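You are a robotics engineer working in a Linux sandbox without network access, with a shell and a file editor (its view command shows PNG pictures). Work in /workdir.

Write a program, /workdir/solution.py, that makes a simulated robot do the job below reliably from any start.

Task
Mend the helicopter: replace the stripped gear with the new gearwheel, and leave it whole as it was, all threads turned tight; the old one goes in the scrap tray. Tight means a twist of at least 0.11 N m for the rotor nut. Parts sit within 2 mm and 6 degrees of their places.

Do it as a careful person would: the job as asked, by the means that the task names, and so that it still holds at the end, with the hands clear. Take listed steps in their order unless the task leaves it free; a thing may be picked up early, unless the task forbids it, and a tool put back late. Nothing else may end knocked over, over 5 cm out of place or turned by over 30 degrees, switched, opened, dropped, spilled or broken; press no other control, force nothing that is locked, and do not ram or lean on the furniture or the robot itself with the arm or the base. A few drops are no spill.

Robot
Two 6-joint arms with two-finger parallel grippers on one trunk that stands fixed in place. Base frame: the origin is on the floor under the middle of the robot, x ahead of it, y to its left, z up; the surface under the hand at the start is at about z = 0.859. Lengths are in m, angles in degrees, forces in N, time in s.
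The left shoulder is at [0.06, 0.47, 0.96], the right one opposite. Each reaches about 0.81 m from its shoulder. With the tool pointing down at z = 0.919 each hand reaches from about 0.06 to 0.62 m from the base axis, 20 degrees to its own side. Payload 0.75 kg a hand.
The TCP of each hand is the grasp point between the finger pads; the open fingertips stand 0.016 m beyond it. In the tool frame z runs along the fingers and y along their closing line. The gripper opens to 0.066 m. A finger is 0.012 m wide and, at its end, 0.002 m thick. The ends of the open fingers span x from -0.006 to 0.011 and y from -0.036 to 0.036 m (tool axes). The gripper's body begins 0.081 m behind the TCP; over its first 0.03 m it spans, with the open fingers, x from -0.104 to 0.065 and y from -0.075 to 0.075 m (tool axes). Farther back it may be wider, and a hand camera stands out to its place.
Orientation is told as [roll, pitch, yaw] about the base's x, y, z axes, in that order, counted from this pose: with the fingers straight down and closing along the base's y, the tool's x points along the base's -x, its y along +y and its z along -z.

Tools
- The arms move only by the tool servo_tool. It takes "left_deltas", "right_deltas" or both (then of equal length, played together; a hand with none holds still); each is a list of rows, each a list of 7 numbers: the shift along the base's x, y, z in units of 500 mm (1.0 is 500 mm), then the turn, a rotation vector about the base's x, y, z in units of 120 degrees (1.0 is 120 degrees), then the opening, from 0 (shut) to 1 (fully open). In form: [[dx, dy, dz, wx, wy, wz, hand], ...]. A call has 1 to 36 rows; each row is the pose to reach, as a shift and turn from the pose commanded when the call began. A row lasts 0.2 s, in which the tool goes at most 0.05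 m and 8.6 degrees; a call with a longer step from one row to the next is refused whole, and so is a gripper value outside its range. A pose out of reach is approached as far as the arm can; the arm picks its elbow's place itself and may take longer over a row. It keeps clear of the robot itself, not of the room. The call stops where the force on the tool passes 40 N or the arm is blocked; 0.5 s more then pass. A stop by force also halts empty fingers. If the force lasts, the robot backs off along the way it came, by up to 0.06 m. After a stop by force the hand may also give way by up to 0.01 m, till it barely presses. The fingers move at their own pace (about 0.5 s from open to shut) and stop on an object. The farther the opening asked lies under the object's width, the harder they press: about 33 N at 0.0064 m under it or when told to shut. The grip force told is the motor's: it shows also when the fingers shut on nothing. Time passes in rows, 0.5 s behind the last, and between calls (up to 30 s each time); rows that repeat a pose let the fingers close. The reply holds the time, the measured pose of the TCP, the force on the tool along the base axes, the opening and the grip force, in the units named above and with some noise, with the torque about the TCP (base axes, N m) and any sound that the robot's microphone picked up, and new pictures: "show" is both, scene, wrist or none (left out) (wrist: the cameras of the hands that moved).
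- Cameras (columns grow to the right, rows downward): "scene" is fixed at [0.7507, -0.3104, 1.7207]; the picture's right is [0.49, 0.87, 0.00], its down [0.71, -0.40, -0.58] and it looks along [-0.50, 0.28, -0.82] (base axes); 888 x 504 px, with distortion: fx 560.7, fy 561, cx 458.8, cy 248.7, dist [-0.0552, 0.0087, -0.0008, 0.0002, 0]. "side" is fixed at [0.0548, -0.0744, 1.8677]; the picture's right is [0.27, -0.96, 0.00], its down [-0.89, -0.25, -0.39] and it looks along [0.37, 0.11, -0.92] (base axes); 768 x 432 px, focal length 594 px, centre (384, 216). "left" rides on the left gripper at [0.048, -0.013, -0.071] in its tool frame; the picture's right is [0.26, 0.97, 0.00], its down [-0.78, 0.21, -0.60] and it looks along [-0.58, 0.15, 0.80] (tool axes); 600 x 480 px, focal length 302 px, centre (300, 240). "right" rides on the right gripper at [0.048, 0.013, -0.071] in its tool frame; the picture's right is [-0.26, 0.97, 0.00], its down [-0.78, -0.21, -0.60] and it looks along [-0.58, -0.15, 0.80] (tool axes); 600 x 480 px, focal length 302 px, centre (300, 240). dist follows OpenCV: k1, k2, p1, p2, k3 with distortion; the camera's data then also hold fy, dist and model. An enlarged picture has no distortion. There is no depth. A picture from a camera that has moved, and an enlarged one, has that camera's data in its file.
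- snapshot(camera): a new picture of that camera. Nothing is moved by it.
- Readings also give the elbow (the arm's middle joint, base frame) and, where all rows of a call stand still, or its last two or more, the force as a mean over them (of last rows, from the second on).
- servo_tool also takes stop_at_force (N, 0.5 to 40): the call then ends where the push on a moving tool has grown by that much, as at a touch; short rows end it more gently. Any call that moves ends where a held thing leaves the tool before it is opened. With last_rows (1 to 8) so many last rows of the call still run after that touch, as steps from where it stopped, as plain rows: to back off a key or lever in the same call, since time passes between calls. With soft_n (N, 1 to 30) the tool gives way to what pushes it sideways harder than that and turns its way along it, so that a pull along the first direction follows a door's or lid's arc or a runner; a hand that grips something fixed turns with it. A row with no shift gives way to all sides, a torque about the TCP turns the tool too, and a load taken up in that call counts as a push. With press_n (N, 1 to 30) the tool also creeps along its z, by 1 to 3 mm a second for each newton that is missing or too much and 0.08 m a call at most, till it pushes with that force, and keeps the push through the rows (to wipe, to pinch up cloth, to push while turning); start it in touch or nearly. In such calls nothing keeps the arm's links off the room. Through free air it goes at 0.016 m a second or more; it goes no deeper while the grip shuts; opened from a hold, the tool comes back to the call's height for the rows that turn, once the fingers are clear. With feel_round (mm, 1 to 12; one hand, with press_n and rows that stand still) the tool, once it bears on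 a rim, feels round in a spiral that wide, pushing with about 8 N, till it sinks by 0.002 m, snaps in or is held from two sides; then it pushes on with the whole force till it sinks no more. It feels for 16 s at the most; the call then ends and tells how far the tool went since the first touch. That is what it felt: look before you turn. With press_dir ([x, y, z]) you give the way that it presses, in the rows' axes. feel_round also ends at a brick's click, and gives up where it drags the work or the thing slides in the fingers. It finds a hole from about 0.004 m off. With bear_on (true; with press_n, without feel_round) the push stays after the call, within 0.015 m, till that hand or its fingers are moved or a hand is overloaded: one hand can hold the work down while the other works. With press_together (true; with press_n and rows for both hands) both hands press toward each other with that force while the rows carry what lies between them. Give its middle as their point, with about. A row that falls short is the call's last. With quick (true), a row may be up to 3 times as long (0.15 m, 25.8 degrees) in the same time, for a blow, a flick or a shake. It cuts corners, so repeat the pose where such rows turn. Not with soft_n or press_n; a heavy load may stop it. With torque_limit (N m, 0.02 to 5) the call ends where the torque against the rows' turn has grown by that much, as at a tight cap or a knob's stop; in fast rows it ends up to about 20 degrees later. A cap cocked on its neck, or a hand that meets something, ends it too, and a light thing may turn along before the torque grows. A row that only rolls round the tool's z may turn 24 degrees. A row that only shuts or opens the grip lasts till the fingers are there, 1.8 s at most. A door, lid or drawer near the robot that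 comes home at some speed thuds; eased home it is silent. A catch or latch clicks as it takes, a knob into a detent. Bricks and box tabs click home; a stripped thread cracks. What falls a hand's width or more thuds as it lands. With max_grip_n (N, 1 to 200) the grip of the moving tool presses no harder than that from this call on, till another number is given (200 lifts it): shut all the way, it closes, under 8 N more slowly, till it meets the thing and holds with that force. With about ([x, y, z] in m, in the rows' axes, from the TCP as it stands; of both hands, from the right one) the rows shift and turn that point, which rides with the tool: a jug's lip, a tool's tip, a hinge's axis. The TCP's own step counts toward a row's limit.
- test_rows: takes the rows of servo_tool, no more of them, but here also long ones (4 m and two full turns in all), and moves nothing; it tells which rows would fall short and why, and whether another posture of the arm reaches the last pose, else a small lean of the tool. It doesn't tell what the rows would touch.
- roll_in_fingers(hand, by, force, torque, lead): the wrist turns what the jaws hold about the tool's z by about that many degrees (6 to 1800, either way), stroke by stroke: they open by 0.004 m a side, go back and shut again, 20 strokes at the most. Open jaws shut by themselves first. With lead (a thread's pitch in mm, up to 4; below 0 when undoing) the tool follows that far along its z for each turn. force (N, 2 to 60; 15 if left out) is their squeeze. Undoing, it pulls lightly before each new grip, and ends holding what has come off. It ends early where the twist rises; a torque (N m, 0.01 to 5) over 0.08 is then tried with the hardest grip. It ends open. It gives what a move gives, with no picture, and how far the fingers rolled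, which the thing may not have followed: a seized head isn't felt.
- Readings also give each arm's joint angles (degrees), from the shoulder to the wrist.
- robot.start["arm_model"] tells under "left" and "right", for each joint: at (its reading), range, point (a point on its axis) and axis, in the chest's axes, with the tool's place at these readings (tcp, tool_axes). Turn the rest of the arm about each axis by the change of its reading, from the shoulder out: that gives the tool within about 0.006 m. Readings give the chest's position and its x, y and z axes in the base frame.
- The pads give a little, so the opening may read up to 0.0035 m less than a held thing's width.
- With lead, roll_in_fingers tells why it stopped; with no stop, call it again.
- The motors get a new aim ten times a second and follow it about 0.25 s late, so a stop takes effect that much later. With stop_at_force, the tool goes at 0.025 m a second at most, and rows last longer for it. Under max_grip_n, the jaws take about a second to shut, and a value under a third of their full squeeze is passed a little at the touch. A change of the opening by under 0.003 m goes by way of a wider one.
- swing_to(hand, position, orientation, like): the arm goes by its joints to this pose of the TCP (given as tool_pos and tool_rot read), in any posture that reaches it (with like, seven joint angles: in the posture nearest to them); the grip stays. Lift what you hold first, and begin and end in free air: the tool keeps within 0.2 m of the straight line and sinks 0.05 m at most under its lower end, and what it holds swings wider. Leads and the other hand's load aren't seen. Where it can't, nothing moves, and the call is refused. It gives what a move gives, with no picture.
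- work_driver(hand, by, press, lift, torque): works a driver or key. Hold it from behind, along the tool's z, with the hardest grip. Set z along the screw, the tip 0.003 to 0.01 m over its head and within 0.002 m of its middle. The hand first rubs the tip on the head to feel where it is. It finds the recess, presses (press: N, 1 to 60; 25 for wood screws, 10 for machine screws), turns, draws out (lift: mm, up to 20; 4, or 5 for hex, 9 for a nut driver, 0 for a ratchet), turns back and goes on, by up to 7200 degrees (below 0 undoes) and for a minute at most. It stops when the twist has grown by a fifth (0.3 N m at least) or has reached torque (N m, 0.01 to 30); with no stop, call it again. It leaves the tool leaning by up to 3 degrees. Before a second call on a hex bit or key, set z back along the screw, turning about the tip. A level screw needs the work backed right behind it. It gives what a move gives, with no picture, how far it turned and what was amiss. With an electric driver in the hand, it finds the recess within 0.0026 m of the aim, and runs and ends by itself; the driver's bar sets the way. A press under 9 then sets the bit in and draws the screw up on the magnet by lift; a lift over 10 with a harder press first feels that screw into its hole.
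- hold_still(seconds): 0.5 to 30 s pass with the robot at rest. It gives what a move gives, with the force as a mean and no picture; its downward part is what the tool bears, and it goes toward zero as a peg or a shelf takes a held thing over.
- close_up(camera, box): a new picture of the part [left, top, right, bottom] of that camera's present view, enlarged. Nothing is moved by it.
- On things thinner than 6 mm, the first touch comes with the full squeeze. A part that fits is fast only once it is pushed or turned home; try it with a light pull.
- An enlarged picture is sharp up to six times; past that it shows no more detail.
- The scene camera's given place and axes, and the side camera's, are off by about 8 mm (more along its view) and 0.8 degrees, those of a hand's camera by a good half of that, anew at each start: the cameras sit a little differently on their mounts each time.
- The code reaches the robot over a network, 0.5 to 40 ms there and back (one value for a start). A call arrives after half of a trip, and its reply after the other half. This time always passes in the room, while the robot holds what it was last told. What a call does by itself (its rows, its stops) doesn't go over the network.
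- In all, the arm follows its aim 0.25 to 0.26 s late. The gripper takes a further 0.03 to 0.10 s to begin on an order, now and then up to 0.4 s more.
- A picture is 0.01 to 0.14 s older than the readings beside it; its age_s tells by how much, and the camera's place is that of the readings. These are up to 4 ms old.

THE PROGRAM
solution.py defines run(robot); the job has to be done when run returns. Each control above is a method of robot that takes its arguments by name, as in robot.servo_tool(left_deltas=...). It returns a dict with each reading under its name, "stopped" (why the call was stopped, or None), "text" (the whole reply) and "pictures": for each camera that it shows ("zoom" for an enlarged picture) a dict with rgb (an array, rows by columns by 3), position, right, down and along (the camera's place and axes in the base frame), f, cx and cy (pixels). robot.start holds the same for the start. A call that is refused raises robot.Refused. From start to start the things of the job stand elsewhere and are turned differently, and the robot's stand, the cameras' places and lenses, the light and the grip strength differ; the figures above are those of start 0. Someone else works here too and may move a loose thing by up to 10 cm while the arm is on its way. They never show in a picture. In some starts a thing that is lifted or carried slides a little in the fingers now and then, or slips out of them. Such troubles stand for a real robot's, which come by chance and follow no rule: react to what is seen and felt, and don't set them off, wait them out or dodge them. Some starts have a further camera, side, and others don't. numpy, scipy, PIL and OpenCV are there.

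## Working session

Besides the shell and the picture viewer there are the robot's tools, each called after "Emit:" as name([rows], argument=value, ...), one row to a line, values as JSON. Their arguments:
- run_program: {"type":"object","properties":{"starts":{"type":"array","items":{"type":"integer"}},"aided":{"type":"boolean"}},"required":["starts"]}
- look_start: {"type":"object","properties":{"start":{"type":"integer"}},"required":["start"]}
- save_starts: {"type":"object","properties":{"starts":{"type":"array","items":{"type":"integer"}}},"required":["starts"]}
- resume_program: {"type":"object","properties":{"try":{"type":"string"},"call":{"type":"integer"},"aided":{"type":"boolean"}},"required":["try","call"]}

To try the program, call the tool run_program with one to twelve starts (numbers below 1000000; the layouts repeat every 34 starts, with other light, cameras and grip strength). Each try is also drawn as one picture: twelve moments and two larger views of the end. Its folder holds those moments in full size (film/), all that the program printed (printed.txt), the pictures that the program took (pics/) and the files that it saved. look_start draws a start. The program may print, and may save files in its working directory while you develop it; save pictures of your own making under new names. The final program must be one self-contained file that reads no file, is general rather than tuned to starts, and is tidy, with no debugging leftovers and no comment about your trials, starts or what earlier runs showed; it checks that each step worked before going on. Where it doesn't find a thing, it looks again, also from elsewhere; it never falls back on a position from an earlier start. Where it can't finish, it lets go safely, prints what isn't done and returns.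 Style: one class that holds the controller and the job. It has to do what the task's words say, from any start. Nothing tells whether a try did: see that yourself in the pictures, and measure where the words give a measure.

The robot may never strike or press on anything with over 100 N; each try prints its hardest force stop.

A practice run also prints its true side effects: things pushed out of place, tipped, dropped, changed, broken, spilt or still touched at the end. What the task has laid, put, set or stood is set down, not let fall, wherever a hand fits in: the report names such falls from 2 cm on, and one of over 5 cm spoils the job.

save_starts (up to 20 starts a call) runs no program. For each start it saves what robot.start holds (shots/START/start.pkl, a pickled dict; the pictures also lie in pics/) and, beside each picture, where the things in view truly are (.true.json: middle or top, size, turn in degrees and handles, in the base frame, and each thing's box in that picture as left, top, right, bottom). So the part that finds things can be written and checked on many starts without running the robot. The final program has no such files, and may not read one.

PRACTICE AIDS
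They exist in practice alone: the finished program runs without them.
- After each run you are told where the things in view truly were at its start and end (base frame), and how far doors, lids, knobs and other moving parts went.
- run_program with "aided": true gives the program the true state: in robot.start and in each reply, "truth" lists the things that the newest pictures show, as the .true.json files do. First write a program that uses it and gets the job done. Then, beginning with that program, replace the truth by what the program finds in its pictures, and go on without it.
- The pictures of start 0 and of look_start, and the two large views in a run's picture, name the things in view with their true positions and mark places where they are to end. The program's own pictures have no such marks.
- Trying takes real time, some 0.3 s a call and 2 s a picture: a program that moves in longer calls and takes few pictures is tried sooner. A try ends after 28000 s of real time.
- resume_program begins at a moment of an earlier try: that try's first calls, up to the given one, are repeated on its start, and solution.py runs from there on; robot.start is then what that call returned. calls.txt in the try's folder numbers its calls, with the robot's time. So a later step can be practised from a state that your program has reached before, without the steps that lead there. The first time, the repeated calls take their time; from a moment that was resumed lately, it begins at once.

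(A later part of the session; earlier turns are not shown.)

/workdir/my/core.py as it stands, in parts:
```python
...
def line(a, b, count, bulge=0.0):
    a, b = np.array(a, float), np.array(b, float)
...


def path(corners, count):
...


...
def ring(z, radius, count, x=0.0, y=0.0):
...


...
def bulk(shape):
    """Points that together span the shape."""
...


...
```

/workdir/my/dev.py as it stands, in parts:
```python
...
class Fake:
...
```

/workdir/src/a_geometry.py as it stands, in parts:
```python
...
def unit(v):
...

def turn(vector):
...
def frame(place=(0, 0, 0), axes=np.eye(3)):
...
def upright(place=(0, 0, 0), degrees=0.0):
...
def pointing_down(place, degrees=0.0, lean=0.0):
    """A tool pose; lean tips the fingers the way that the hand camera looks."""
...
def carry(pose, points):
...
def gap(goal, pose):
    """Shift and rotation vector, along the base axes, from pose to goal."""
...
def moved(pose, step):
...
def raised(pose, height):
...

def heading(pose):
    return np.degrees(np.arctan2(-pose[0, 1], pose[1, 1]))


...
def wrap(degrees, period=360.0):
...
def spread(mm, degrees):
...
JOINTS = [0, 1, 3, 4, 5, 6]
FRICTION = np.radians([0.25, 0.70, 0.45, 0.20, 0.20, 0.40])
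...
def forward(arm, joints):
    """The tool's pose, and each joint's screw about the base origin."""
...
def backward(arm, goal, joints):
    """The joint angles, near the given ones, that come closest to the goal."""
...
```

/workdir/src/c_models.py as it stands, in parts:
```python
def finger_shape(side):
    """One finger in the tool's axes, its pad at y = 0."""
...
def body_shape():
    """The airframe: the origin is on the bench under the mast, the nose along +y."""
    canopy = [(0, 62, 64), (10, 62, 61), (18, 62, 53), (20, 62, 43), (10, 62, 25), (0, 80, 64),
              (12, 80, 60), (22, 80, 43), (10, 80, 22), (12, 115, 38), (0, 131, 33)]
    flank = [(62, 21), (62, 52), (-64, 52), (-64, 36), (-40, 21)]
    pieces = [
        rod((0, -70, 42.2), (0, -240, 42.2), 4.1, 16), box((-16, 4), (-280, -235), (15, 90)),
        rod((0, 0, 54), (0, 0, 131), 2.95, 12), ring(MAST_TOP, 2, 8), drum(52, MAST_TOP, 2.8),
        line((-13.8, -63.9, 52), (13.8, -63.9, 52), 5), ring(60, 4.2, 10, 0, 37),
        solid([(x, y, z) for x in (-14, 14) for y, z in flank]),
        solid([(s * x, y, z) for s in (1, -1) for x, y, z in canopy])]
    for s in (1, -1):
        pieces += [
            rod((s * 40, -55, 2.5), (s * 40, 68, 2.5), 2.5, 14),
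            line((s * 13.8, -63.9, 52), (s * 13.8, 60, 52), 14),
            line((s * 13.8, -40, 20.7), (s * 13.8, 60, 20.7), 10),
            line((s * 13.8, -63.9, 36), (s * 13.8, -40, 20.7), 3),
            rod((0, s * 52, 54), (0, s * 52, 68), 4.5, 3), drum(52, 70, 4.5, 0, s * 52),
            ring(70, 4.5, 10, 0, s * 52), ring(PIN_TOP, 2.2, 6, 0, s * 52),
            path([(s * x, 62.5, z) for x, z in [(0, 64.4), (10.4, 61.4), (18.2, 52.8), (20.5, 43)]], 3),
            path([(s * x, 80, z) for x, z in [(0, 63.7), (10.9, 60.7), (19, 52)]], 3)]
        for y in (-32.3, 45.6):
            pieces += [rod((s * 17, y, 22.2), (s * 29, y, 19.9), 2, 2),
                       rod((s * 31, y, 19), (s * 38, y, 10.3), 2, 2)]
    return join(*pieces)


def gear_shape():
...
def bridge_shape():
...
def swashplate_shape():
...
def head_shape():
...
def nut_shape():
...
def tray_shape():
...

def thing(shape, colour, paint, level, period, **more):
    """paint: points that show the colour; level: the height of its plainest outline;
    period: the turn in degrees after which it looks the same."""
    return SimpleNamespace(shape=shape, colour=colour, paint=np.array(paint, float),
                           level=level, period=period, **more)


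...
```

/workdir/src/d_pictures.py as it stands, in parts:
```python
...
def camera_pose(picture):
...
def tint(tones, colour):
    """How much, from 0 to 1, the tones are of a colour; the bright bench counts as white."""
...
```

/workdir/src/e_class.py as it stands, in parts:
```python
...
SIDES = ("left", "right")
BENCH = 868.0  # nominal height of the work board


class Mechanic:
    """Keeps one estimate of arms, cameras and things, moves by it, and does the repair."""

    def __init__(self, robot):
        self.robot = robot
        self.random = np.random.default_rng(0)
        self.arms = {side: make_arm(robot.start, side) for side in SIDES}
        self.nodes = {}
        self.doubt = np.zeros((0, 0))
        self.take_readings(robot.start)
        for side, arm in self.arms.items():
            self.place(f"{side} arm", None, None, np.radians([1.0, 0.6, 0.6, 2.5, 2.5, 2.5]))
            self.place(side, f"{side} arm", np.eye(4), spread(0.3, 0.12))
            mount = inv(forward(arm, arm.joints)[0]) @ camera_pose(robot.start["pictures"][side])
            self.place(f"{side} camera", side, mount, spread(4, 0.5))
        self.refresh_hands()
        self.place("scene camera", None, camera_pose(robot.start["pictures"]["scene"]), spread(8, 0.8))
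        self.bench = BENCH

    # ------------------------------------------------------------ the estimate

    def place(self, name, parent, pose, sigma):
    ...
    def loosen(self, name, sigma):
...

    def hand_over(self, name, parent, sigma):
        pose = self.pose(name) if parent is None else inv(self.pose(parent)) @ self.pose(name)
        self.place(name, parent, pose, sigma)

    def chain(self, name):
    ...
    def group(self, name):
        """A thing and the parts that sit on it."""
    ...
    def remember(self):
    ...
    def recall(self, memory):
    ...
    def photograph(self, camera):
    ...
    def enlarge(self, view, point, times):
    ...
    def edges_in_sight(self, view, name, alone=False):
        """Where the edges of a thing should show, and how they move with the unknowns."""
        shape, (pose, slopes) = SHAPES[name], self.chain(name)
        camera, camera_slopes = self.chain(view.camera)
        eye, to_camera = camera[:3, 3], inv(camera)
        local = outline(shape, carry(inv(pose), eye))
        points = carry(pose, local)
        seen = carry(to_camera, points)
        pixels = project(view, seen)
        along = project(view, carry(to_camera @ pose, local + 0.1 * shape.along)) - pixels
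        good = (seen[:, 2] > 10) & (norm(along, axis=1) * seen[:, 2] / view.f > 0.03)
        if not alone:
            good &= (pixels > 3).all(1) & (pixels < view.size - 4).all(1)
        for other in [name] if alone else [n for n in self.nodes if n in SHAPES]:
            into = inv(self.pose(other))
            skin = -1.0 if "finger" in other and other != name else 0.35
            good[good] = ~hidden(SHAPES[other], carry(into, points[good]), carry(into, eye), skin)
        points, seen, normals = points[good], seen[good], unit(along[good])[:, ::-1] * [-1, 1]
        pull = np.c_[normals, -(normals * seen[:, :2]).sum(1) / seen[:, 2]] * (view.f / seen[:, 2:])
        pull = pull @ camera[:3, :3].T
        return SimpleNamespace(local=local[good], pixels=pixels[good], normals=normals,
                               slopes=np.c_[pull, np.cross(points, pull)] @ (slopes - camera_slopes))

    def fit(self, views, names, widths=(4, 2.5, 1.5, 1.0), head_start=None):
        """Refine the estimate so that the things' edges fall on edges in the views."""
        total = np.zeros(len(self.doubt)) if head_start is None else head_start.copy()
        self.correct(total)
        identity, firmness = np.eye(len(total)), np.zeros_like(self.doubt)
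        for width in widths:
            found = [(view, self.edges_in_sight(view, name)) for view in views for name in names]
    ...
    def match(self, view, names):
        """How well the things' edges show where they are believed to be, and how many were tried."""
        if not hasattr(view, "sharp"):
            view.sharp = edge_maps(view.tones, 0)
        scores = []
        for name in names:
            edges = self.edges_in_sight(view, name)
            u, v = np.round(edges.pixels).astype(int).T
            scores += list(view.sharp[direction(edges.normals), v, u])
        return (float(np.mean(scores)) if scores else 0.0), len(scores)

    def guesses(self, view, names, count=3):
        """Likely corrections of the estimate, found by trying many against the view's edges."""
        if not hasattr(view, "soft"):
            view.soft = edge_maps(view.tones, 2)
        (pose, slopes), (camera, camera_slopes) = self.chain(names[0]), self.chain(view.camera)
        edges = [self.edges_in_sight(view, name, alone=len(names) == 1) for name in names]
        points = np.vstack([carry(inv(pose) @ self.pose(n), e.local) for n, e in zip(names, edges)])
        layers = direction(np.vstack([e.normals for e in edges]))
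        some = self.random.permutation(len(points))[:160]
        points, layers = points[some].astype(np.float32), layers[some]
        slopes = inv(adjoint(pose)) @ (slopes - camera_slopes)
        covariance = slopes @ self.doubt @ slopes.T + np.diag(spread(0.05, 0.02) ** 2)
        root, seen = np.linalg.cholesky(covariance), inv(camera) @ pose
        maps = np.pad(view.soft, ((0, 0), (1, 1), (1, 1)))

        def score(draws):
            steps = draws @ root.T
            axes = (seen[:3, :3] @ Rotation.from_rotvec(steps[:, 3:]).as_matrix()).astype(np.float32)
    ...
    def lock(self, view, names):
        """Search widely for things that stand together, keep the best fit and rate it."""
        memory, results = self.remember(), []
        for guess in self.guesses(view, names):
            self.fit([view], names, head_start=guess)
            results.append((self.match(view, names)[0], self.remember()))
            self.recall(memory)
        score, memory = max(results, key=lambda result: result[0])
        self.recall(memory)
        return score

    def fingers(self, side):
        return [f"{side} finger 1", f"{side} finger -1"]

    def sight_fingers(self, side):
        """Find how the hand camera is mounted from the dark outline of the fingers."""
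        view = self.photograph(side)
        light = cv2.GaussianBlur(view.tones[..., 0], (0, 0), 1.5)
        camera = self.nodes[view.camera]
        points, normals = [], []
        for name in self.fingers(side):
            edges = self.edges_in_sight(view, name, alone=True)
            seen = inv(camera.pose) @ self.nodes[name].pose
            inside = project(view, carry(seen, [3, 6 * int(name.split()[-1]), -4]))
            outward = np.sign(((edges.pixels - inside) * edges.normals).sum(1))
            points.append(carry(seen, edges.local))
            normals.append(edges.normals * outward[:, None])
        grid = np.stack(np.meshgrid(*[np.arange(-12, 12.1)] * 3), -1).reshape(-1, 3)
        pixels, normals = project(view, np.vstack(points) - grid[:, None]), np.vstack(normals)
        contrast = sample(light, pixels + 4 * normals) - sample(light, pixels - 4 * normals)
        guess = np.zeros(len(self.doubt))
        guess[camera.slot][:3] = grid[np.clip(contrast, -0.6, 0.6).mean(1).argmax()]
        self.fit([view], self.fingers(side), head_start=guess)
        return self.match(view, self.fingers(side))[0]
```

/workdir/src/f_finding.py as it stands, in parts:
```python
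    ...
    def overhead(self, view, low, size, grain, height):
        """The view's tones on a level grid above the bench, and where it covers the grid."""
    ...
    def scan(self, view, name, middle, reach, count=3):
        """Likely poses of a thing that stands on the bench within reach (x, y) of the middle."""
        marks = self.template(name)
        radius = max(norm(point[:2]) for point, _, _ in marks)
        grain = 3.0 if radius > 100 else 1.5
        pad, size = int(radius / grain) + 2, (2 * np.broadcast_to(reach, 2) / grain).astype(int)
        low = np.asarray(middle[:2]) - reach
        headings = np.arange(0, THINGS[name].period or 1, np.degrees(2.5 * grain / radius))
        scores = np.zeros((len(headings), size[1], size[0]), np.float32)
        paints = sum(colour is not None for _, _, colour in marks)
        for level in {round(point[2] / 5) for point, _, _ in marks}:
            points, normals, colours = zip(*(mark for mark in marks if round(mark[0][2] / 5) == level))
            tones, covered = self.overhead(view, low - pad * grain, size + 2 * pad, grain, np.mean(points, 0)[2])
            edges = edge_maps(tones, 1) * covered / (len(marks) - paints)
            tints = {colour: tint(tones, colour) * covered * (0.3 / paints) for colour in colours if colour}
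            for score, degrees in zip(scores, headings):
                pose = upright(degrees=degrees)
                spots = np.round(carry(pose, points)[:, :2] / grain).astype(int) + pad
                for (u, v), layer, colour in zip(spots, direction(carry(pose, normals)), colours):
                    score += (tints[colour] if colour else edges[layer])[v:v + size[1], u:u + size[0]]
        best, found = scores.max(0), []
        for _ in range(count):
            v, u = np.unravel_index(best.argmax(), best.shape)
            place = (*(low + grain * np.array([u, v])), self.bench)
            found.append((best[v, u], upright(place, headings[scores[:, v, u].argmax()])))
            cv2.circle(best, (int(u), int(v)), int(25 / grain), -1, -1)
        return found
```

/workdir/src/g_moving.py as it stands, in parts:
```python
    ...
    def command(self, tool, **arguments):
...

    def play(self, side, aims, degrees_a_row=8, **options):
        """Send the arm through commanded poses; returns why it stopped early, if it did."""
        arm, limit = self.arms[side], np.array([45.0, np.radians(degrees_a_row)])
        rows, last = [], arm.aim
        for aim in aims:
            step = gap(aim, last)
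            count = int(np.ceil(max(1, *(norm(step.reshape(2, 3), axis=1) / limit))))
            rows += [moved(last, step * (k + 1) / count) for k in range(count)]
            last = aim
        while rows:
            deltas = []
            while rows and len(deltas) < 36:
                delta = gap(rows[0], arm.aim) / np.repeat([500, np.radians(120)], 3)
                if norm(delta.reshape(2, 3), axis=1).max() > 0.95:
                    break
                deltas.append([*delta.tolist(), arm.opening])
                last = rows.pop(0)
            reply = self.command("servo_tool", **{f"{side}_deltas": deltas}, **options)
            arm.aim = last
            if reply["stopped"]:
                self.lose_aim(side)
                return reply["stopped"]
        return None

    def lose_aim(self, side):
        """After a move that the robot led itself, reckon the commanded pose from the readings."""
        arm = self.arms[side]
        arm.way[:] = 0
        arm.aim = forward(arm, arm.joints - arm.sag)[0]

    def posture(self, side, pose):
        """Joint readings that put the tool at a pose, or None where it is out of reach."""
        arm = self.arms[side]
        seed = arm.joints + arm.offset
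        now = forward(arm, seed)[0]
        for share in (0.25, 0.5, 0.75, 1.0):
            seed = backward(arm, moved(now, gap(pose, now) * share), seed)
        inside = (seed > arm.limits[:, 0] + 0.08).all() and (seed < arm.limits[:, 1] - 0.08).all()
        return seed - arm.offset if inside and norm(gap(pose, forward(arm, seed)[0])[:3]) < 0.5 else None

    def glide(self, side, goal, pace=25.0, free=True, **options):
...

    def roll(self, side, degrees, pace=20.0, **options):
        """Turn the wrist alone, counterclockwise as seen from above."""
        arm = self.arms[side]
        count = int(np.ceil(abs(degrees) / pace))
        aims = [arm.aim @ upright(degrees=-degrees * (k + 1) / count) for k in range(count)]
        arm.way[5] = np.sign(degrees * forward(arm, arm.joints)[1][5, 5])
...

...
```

View /workdir/my/m.png

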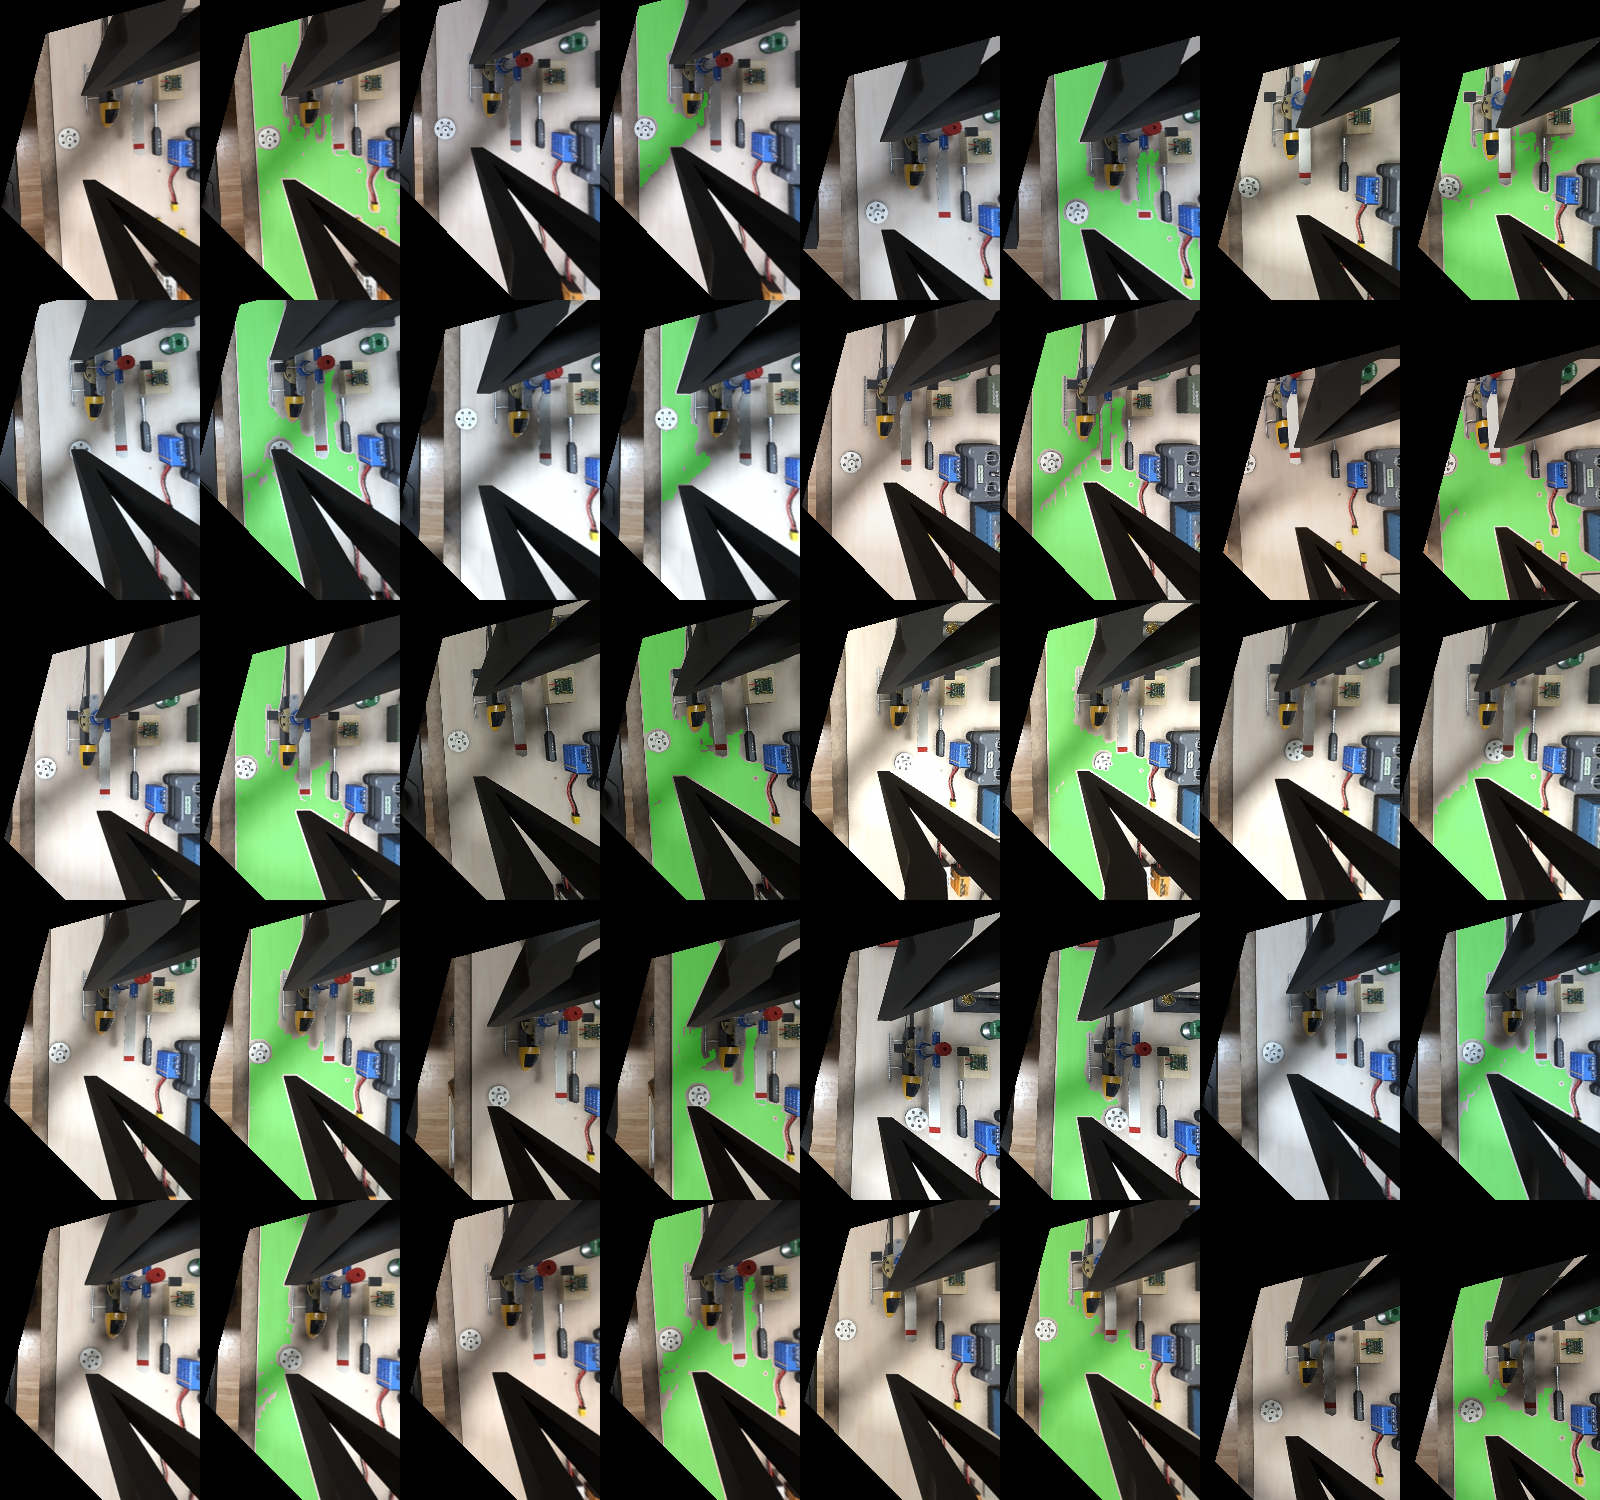

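```bash
cd /workdir && python3 - <<'E'
p='src/a_geometry.py'; s=open(p).read()
s=s.replace('''    return SimpleNamespace(
        side=side,
        at=np.radians(model["at"])[JOINTS],
        limits=np.radians(model["range"])[JOINTS],
        points=carry(chest, np.array(model["point"])[JOINTS] * 1e3),
        axes=unit(np.array(model["axis"])[JOINTS] @ chest[:3, :3].T),
        home=chest @ frame(np.array(model["tcp"]) * 1e3, axes),
        joints=None, aim=None, width=None, opening=1.0,
''','''    points = carry(chest, np.array(model["point"])[JOINTS] * 1e3)
    home = chest @ frame(np.array(model["tcp"]) * 1e3, axes)
    shoulder, elbow, wrist = points[[1, 2, 4]]
    return SimpleNamespace(
        at=np.radians(model["at"])[JOINTS], points=points, home=home,
        axes=unit(np.array(model["axis"])[JOINTS] @ chest[:3, :3].T),
        shoulder=shoulder, span=0.989 * (norm(elbow - shoulder) + norm(wrist - elbow)),
        hand=norm(home[:3, 3] - wrist), joints=None, aim=None, width=None, opening=1.0,
''')
s=s.rstrip('\n')+'''


def azimuth(arm, place):
    x, y = place[:2] - arm.shoulder[:2]
    return np.degrees(np.arctan2(y, x))


def wrist_roll(arm, pose):
    """Degrees by which a tool pose is turned out of the arm's own plane."""
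    return wrap(heading(pose) - azimuth(arm, pose[:3, 3]))


def headroom(arm, pose):
    """How far the tool could rise from a pose before the arm is stretched out."""
    wrist = carry(pose, (0, 0, -arm.hand)) - arm.shoulder
    return np.sqrt(max(arm.span ** 2 - wrist[:2] @ wrist[:2], 0)) - wrist[2]
'''
s=s.replace('''def heading(pose):''','''def polar(radius, degrees):
    return carry(upright(degrees=degrees), (radius, 0, 0))


def heading(pose):''')
open(p,'w').write(s)

p='src/c_models.py'; s=open(p).read()
i=s.index('def thing(')
s=s[:i]+'''def hand_boxes(width):
    """The gripper and its camera in the tool's axes: x from, x to, half breadth, lowest z."""
    return [(-4, 11, width / 2 + 4, 16), (-15, 17, width / 2 + 19, 0), (-20, 22, width / 2 + 34, -24),
            (-30, 30, 75, -76), (-104, 65, 50, -81), (25, 88, 42, -52)]


def thing(shape, colour, paint, period, **more):
    """paint: points that show the colour; period: degrees of turn after which it looks the same."""
    return SimpleNamespace(shape=shape, bulk=bulk(shape), colour=colour, paint=paint, period=period, **more)


# seat: the height of a part's foot on the mast; grip: that of the fingertips over its foot;
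# across: its width there; square: the jaws must close along its x; leans: how the hand may lean.
THINGS = {
    "helicopter": thing(body_shape(), "yellow", line((-9, 71, 63), (9, 71, 63), 5).points, 360),
    "scrap tray": thing(tray_shape(), "red", ring(26, 25, 8).points, 90),
    "old gear": thing(gear_shape(), "yellow", ring(7.2, 13.5, 12).points, 60,
                      seat=52, grip=9.5, across=20, square=False, leans=(18,)),
    "new gear": thing(gear_shape(), "plain", ring(7.2, 13.5, 12).points, 60,
                      seat=52, grip=9.5, across=20, square=False, leans=(0, 10, 20, 30)),
    "bridge": thing(bridge_shape(), "plain", line((0, -48, 5), (0, 48, 5), 8).points, 180,
                    seat=70, grip=2.5, across=20, square=True, leans=(0, 10, 20)),
    "swashplate": thing(swashplate_shape(), "blue", ring(10.8, 15.3, 12).points, 120,
                        seat=84, grip=3.5, across=33.6, square=True, leans=(0, 10, 20)),
    "rotor head": thing(head_shape(), "blue", [(0, y, 26.1) for y in (-25, -20, -15, 15, 20, 25)], 180,
                        seat=102, grip=14, across=18, square=True, leans=(0, 10)),
    "nut": thing(nut_shape(), "red", ring(13, 8, 8).points, 20,
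                 seat=132, grip=2.5, across=25, square=False, leans=(0, 10, 20)),
}
SHAPES = {name: about.shape for name, about in THINGS.items()}
SHAPES.update({f"{side} finger {s}": finger_shape(s) for side in ("left", "right") for s in (1, -1)})
FINGERTIP = np.array([3.0, 0.0, 16.0])
MAST_TOP, PIN_TOP, THREAD_TOP, TRAY_FLOOR = 141.0, 80.0, 137.5, 4.0
'''
s=s.replace("MAST_TOP","MAST_TOP")
s=s.replace('\nMAST_TOP, PIN_TOP, THREAD_TOP, TRAY_FLOOR = 141.0, 80.0, 137.5, 4.0\n','\n')
s='\nMAST_TOP, PIN_TOP, THREAD_TOP, TRAY_FLOOR = 141.0, 80.0, 137.5, 4.0\n\n'+s
open(p,'w').write(s)

p='src/e_class.py'; s=open(p).read()
s=s.replace('''BENCH = 868.0  # nominal height of the work board''','''BENCH = 868.0  # nominal height of the work board
CRUISE = 152.0  # fingers and loads travel this high over it
GRIP = 25.0  # N
STROKE = 300.0  # degrees that the wrist turns the nut in one grip
MAP_LOW, MAP_SIZE, MAP_GRAIN = np.array([180.0, -500.0]), np.array([180, 520]), 3.0''')
s=s.replace('''            self.place(f"{side} arm", None, None, np.radians([1.0, 0.6, 0.6, 2.5, 2.5, 2.5]))
            self.place(side, f"{side} arm", np.eye(4), spread(0.3, 0.12))
            mount = inv(forward(arm, arm.joints)[0]) @ camera_pose(robot.start["pictures"][side])
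            self.place(f"{side} camera", side, mount, spread(4, 0.5))
''','''            arm.mount = inv(forward(arm, arm.joints)[0]) @ camera_pose(robot.start["pictures"][side])
            self.distrust(side)
''')
s=s.replace('''        self.bench = BENCH
''','''        self.bench = BENCH
        self.bare = np.zeros(MAP_SIZE[::-1], bool)
        self.turns_undone = 0.0
''')
s=s.replace('''    def hand_over(self, name, parent, sigma):
        pose = self.pose(name) if parent is None else inv(self.pose(parent)) @ self.pose(name)
        self.place(name, parent, pose, sigma)
''','''    def distrust(self, side):
        """Forget what is known of the errors in an arm's readings and its camera's mount."""
        self.arms[side].offset[:] = 0
        self.place(f"{side} arm", None, None, np.radians([1.0, 0.6, 0.6, 2.5, 2.5, 2.5]))
        self.place(f"{side} camera", side, self.arms[side].mount, spread(4, 0.5))

    def stand(self, name, pose, mm, degrees, height=0.0):
        """Believe a thing to stand upright on the bench, under a pose."""
        place = (*pose[:2, 3], self.bench + height)
        self.place(name, None, upright(place, heading(pose)), spread((mm, mm, 1), (0.1, 0.1, degrees)))

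    def thread(self, name, height, degrees=0.0):
        """Believe a part to be on the mast."""
        self.place(name, "helicopter", upright((0, 0, height), degrees), spread(0.2, (0.2, 0.2, 1)))

    def on_mast(self, name):
        return inv(self.pose("helicopter")) @ self.pose(name)

    def load(self, side):
        return (self.group(side)[1:] or [None])[0]
''')
s=s.replace('''        """How well the things' edges show where they are believed to be, and how many were tried."""''','''        """How well the things' edges show where they are believed to be."""''')
s=s.replace("return (float(np.mean(scores)) if scores else 0.0), len(scores)","return np.sum(scores) / max(len(scores), 25)")
s=s.replace("self.match(view, names)[0]","self.match(view, names)")
s=s.replace('''        memory, results = self.remember(), []
''','''        memory = self.remember()
        results = [(0.0, memory)]
''')
s=s.replace('''        some = self.random.permutation(len(points))[:160]
''','''        if len(points) < 10:
            return []
        some = self.random.permutation(len(points))[:160]
''')
s=s.replace('''    def fingers(self, side):
        return [f"{side} finger 1", f"{side} finger -1"]

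''','')
s=s.replace('''        points, normals = [], []
        for name in self.fingers(side):''','''        fingers, points, normals = [f"{side} finger 1", f"{side} finger -1"], [], []
        for name in fingers:''')
s=s.replace('''        self.fit([view], self.fingers(side), head_start=guess)
        return self.match(view, self.fingers(side))[0]
''','''        self.fit([view], fingers, head_start=guess)
        return self.match(view, fingers)
''')
open(p,'w').write(s)

p='src/f_finding.py'; s=open(p).read()
s=s.replace("np.arange(0, THINGS[name].period or 1,","np.arange(0, THINGS[name].period,")
s+='''
    def trials(self, view, name, reach):
        """Fit a thing to a view in ever bolder ways; yields how well it shows after each."""
        names, memory, parent = self.group(name), self.remember(), self.nodes[name].parent
        slack = {None: spread((1, 1, 0.03), (0.01, 0.01, 1)),
                 "helicopter": spread((0, 0, 0.5), (0, 0, 1.5))}.get(parent, spread(0.35, 0.7))
        self.loosen(name, slack)
        self.fit([view], names)
        yield self.match(view, names)
        self.recall(memory)
        self.loosen(name, 6 * slack)
        yield self.lock(view, names)
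        self.recall(memory)
        for _, pose in self.scan(view, name, self.pose(name)[:, 3], reach) if reach else ():
            if self.vacant(name, pose):
                self.stand(name, pose, 10, 3)
                yield self.lock(view, names)
                self.recall(memory)

    def vacant(self, name, pose):
        """Whether no other known thing stands where this one seems to be."""
        return all(norm(self.pose(other)[:2, 3] - pose[:2, 3]) > 25 for other in THINGS
                   if other in self.nodes and self.nodes[other].parent is None
                   and other != name and "scrap tray" not in (name, other))

    def confirm(self, view, name, reach=0, least=0.33):
        """Refine a thing's pose from a view; where it doesn't show, nothing changes."""
        kept = memory = self.remember()
        for score in self.trials(view, name, reach):
            if score > least:
                least, kept = score + 0.04, self.remember()
            if score > 0.47:
                break
        self.recall(kept)
        return kept is not memory

    def viewpoint(self, side, name, swerve):
        """A tool pose, swerve degrees round the shoulder, from which the camera faces a thing."""
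        arm, target = self.arms[side], self.pose(name)[:3, 3]
        radius = min(norm((target - arm.shoulder)[:2]) - 45, 480)
        x, y, _ = arm.shoulder + polar(radius, azimuth(arm, target) + swerve)
        return pointing_down((x, y, self.bench + 215), np.degrees(np.arctan2(target[1] - y, target[0] - x)))

    def sweep(self, side):
        """Views of the whole bench that a hand can reach."""
        arm = self.arms[side]
        for aside in np.linspace(-420, 420, 7):
            place = (min(330, arm.shoulder[0] + np.sqrt(480 ** 2 - aside ** 2)), arm.shoulder[1] + aside)
            if -350 < place[1] < 800:
                self.travel(side, pointing_down((*place, self.bench + 235), -aside / -20))
                yield self.photograph(side)

    def leads(self, side, name):
        """Places where a lost thing may be: from the scene camera, then from a sweep of the bench."""
        self.rest(side)
        yield from self.overview(self.photograph("scene"), name)
        for view in self.sweep(side):
            for score, pose in self.scan(view, name, self.pose(side)[:2, 3] + (120, 0), 180, 1):
                if score > 0.55:
                    yield pose

    def overview(self, view, name):
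        return [pose for _, pose in self.scan(view, name, (430, 200), np.array([230, 720]))]

    def visit(self, side, name, swerves):
        for swerve in swerves:
            self.travel(side, self.viewpoint(side, name, swerve))
            if self.confirm(self.photograph(side), name, reach=140):
                return True
        return False

    def find(self, side, name):
        """Look for a thing on the bench where it is believed to be, then everywhere."""
        if self.visit(side, name, (0, 10, -10)):
            return
        for pose in self.leads(side, name):
            if self.vacant(name, pose):
                self.stand(name, pose, 15, 3)
                if self.visit(side, name, (0,)):
                    return
        raise RuntimeError(f"the {name} is nowhere to be seen")

    def look(self, side, name=None, closely=False):
        """Refine the poses of a thing and of what the hand holds; a thing that has gone is sought."""
        view, load = self.photograph(side), self.load(side)
        base = name and (self.nodes[name].parent or name)
        if load:
            self.confirm(view, load, least=0.2)
        if base and not self.confirm(view, base):
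            self.find(side, base)
            raise InterruptedError(f"the {base} was not where it had been")
        if base != name and not self.confirm(view, name, least=0.2):
            self.stand(name, self.pose(name), 15, 3)
            self.find(side, name)
            raise InterruptedError(f"the {name} was not on the mast")
        if closely:
            names = (self.group(base) if base else []) + self.group(side)[1:]
            self.fit([self.enlarge(view, carry(self.pose(load or name), (0, 0, 8)), 2.2)], names)
        return view

    def chart(self, view):
        """Note where a view shows bare bench."""
        tones, covered = self.overhead(view, MAP_LOW, MAP_SIZE, MAP_GRAIN, 0)
        slope = norm(np.dstack([cv2.Sobel(tones, -1, 1, 0), cv2.Sobel(tones, -1, 0, 1)]), axis=2) / 8
        plain = covered & (slope < 0.045) & (tones[..., 0] > -0.9) & (tint(tones, "plain") > 0.2)
        plain = cv2.morphologyEx(plain.astype(np.uint8), cv2.MORPH_OPEN, np.ones((3, 3)))
        count, patches = cv2.connectedComponents(plain, connectivity=4)
        if count > 1:
            self.bare |= patches == 1 + np.bincount(patches.ravel())[1:].argmax()
'''
s=s.replace("-aside / -20","aside / 20")
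open(p,'w').write(s)

p='src/g_moving.py'; s=open(p).read()
i=s.index('    def play(')
s=s[:i]+'''    def play(self, side, aims, degrees_a_row=8, **options):
        """Send the arm through commanded poses; returns whether a limit in the options stopped it."""
        arm, limit = self.arms[side], np.array([45.0, np.radians(degrees_a_row)])
        rows, last = [], arm.aim
        for aim in aims:
            step = gap(aim, last)
            count = int(np.ceil(max(1, *(norm(step.reshape(2, 3), axis=1) / limit))))
            rows += [moved(last, step * (k + 1) / count) for k in range(count)]
            last = aim
        while rows:
            deltas = []
            while rows and len(deltas) < 36:
                delta = gap(rows[0], arm.aim) / np.repeat([500, np.radians(120)], 3)
                if norm(delta.reshape(2, 3), axis=1).max() > 0.95:
                    break
                deltas.append([*delta.tolist(), arm.opening])
                last = rows.pop(0)
            stopped = self.command("servo_tool", **{f"{side}_deltas": deltas}, **options)["stopped"]
            arm.aim = last
            if stopped:
                self.command("hold_still", seconds=1.0)
                arm.way[:] = 0
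                arm.aim = forward(arm, arm.joints - arm.sag)[0]
            self.check_load(side)
            if stopped and "torque_limit" not in options:
                raise InterruptedError(f"the {side} arm stopped: {stopped}")
            if stopped:
                return True
        return False

    def check_load(self, side):
        name = self.load(side)
        if name and self.arms[side].width < THINGS[name].across - 5:
            seen = self.on_mast(name)
            if norm(seen[:2, 3]) < 4 and seen[2, 3] < MAST_TOP + 10:
                self.thread(name, THREAD_TOP if name == "nut" else THINGS[name].seat, heading(seen))
            else:
                self.stand(name, self.pose(name), 15, 10)
            raise InterruptedError(f"the {name} slipped out of the fingers")

    def glide(self, side, *goals, pace=25.0, free=True):
        """Move the tool straight through poses, at pace mm a row, leading each joint by its friction."""
        arm, aims = self.arms[side], []
        joints = arm.joints + arm.offset
        start = forward(arm, joints)[0]
        self.loosen(f"{side} arm", np.full(6, np.radians(0.006) * np.sqrt(norm(gap(goals[-1], start)[:3]))))
        for goal in goals:
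            step = gap(goal, start)
            count = int(np.ceil(max(1, norm(step[:3]) / pace, norm(step[3:]) * 200 / pace)))
            for k in range(count):
                ahead = backward(arm, moved(start, step * (k + 1) / count), joints)
                moving = np.abs(ahead - joints) > np.radians(0.06) / count
                arm.way = np.where(moving, np.sign(ahead - joints), arm.way)
                joints = ahead
                aims.append(forward(arm, joints - arm.offset - arm.sag + FRICTION * arm.way)[0])
            start = goal
        self.play(side, aims)
        if free:
            arm.sag += 0.5 * np.clip(arm.joints + arm.offset - joints, -0.01, 0.01)

    def cruising(self, side, pose):
        """The pose raised so that fingers and load clear everything, as far as the arm reaches."""
        load, points = self.load(side), FINGERTIP[None]
        if load:
            points = np.vstack([points, carry(self.nodes[load].pose, THINGS[load].bulk)])
        rise = max(0.0, self.bench + CRUISE - carry(pose, points)[:, 2].min())
        return raised(pose, min(rise, headroom(self.arms[side], pose)))

    def travel(self, side, goal):
        """Rise, and go over everything to above a pose; the wrist never rolls through its limit."""
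        arm, start = self.arms[side], self.pose(side)
        spin = (wrist_roll(arm, goal) + azimuth(arm, goal[:3, 3])
                - wrist_roll(arm, start) - azimuth(arm, start[:3, 3]))
        step = gap(goal, moved(start, spread(0, (0, 0, spin))))
        lean = (turn([0, 0, np.radians(-spin)]) @ step[3:])
        count = int(np.ceil(max(1, norm(step[:2]) / 24, abs(spin) / 7, np.degrees(norm(lean)) / 5)))
        self.glide(side, *(
            self.cruising(side, moved(moved(start, np.r_[step[:3], lean] * share), spread(0, (0, 0, spin * share))))
            for share in np.linspace(0, 1, count + 1)))

    def rest(self, side):
        """Go high and to the side, out of the way of the other arm and the scene camera."""
        arm, outward = self.arms[side], 25 if side == "left" else -25
        goal = pointing_down((*(arm.shoulder + polar(260, outward))[:2], BENCH + 280), outward)
        if arm.aim is None:
            self.command("swing_to", hand=side, position=(goal[:3, 3] / 1e3).tolist(), orientation=[0, 0, outward],
                         like=[-outward, 0, 0, 90, 0, 90, 0])
            arm.aim = goal
        else:
            self.travel(side, goal)

'''+s[s.index('    def roll('):]
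open(p,'w').write(s)
E
python3 - <<'E'
import sys; sys.path.insert(0,'/workdir/my')
import os; os.chdir('/workdir'); os.system('bash my/build.sh')
from dev import *
s=pickle.load(open('shots/0/start.pkl','rb')); m=Mechanic(Fake(s))
for side,o in(('left',25),('right',-25)):
    a=m.arms[side]; g=pointing_down((*(a.shoulder+polar(260,o))[:2],1148),o); q=a.joints; now=forward(a,q)[0]
    for k in np.linspace(.05,1,20): q=backward(a,moved(now,gap(g,now)*k),q)
    print(side,np.degrees(a.joints),np.degrees(q),wrist_roll(a,now),headroom(a,g))
E
```

```text
left [ 48.94  -2.09  76.66   0.1  106.45  48.63] [-25.02 -16.5   90.38  -0.   106.17  -0.05] 48.69205069036059 151.90873924913683
right [ 60.75  25.74  37.43   0.17 118.08  60.48] [-25.01 -16.51  90.39  -0.   106.17  -0.06] -60.494038403947954 151.95708804483797
```

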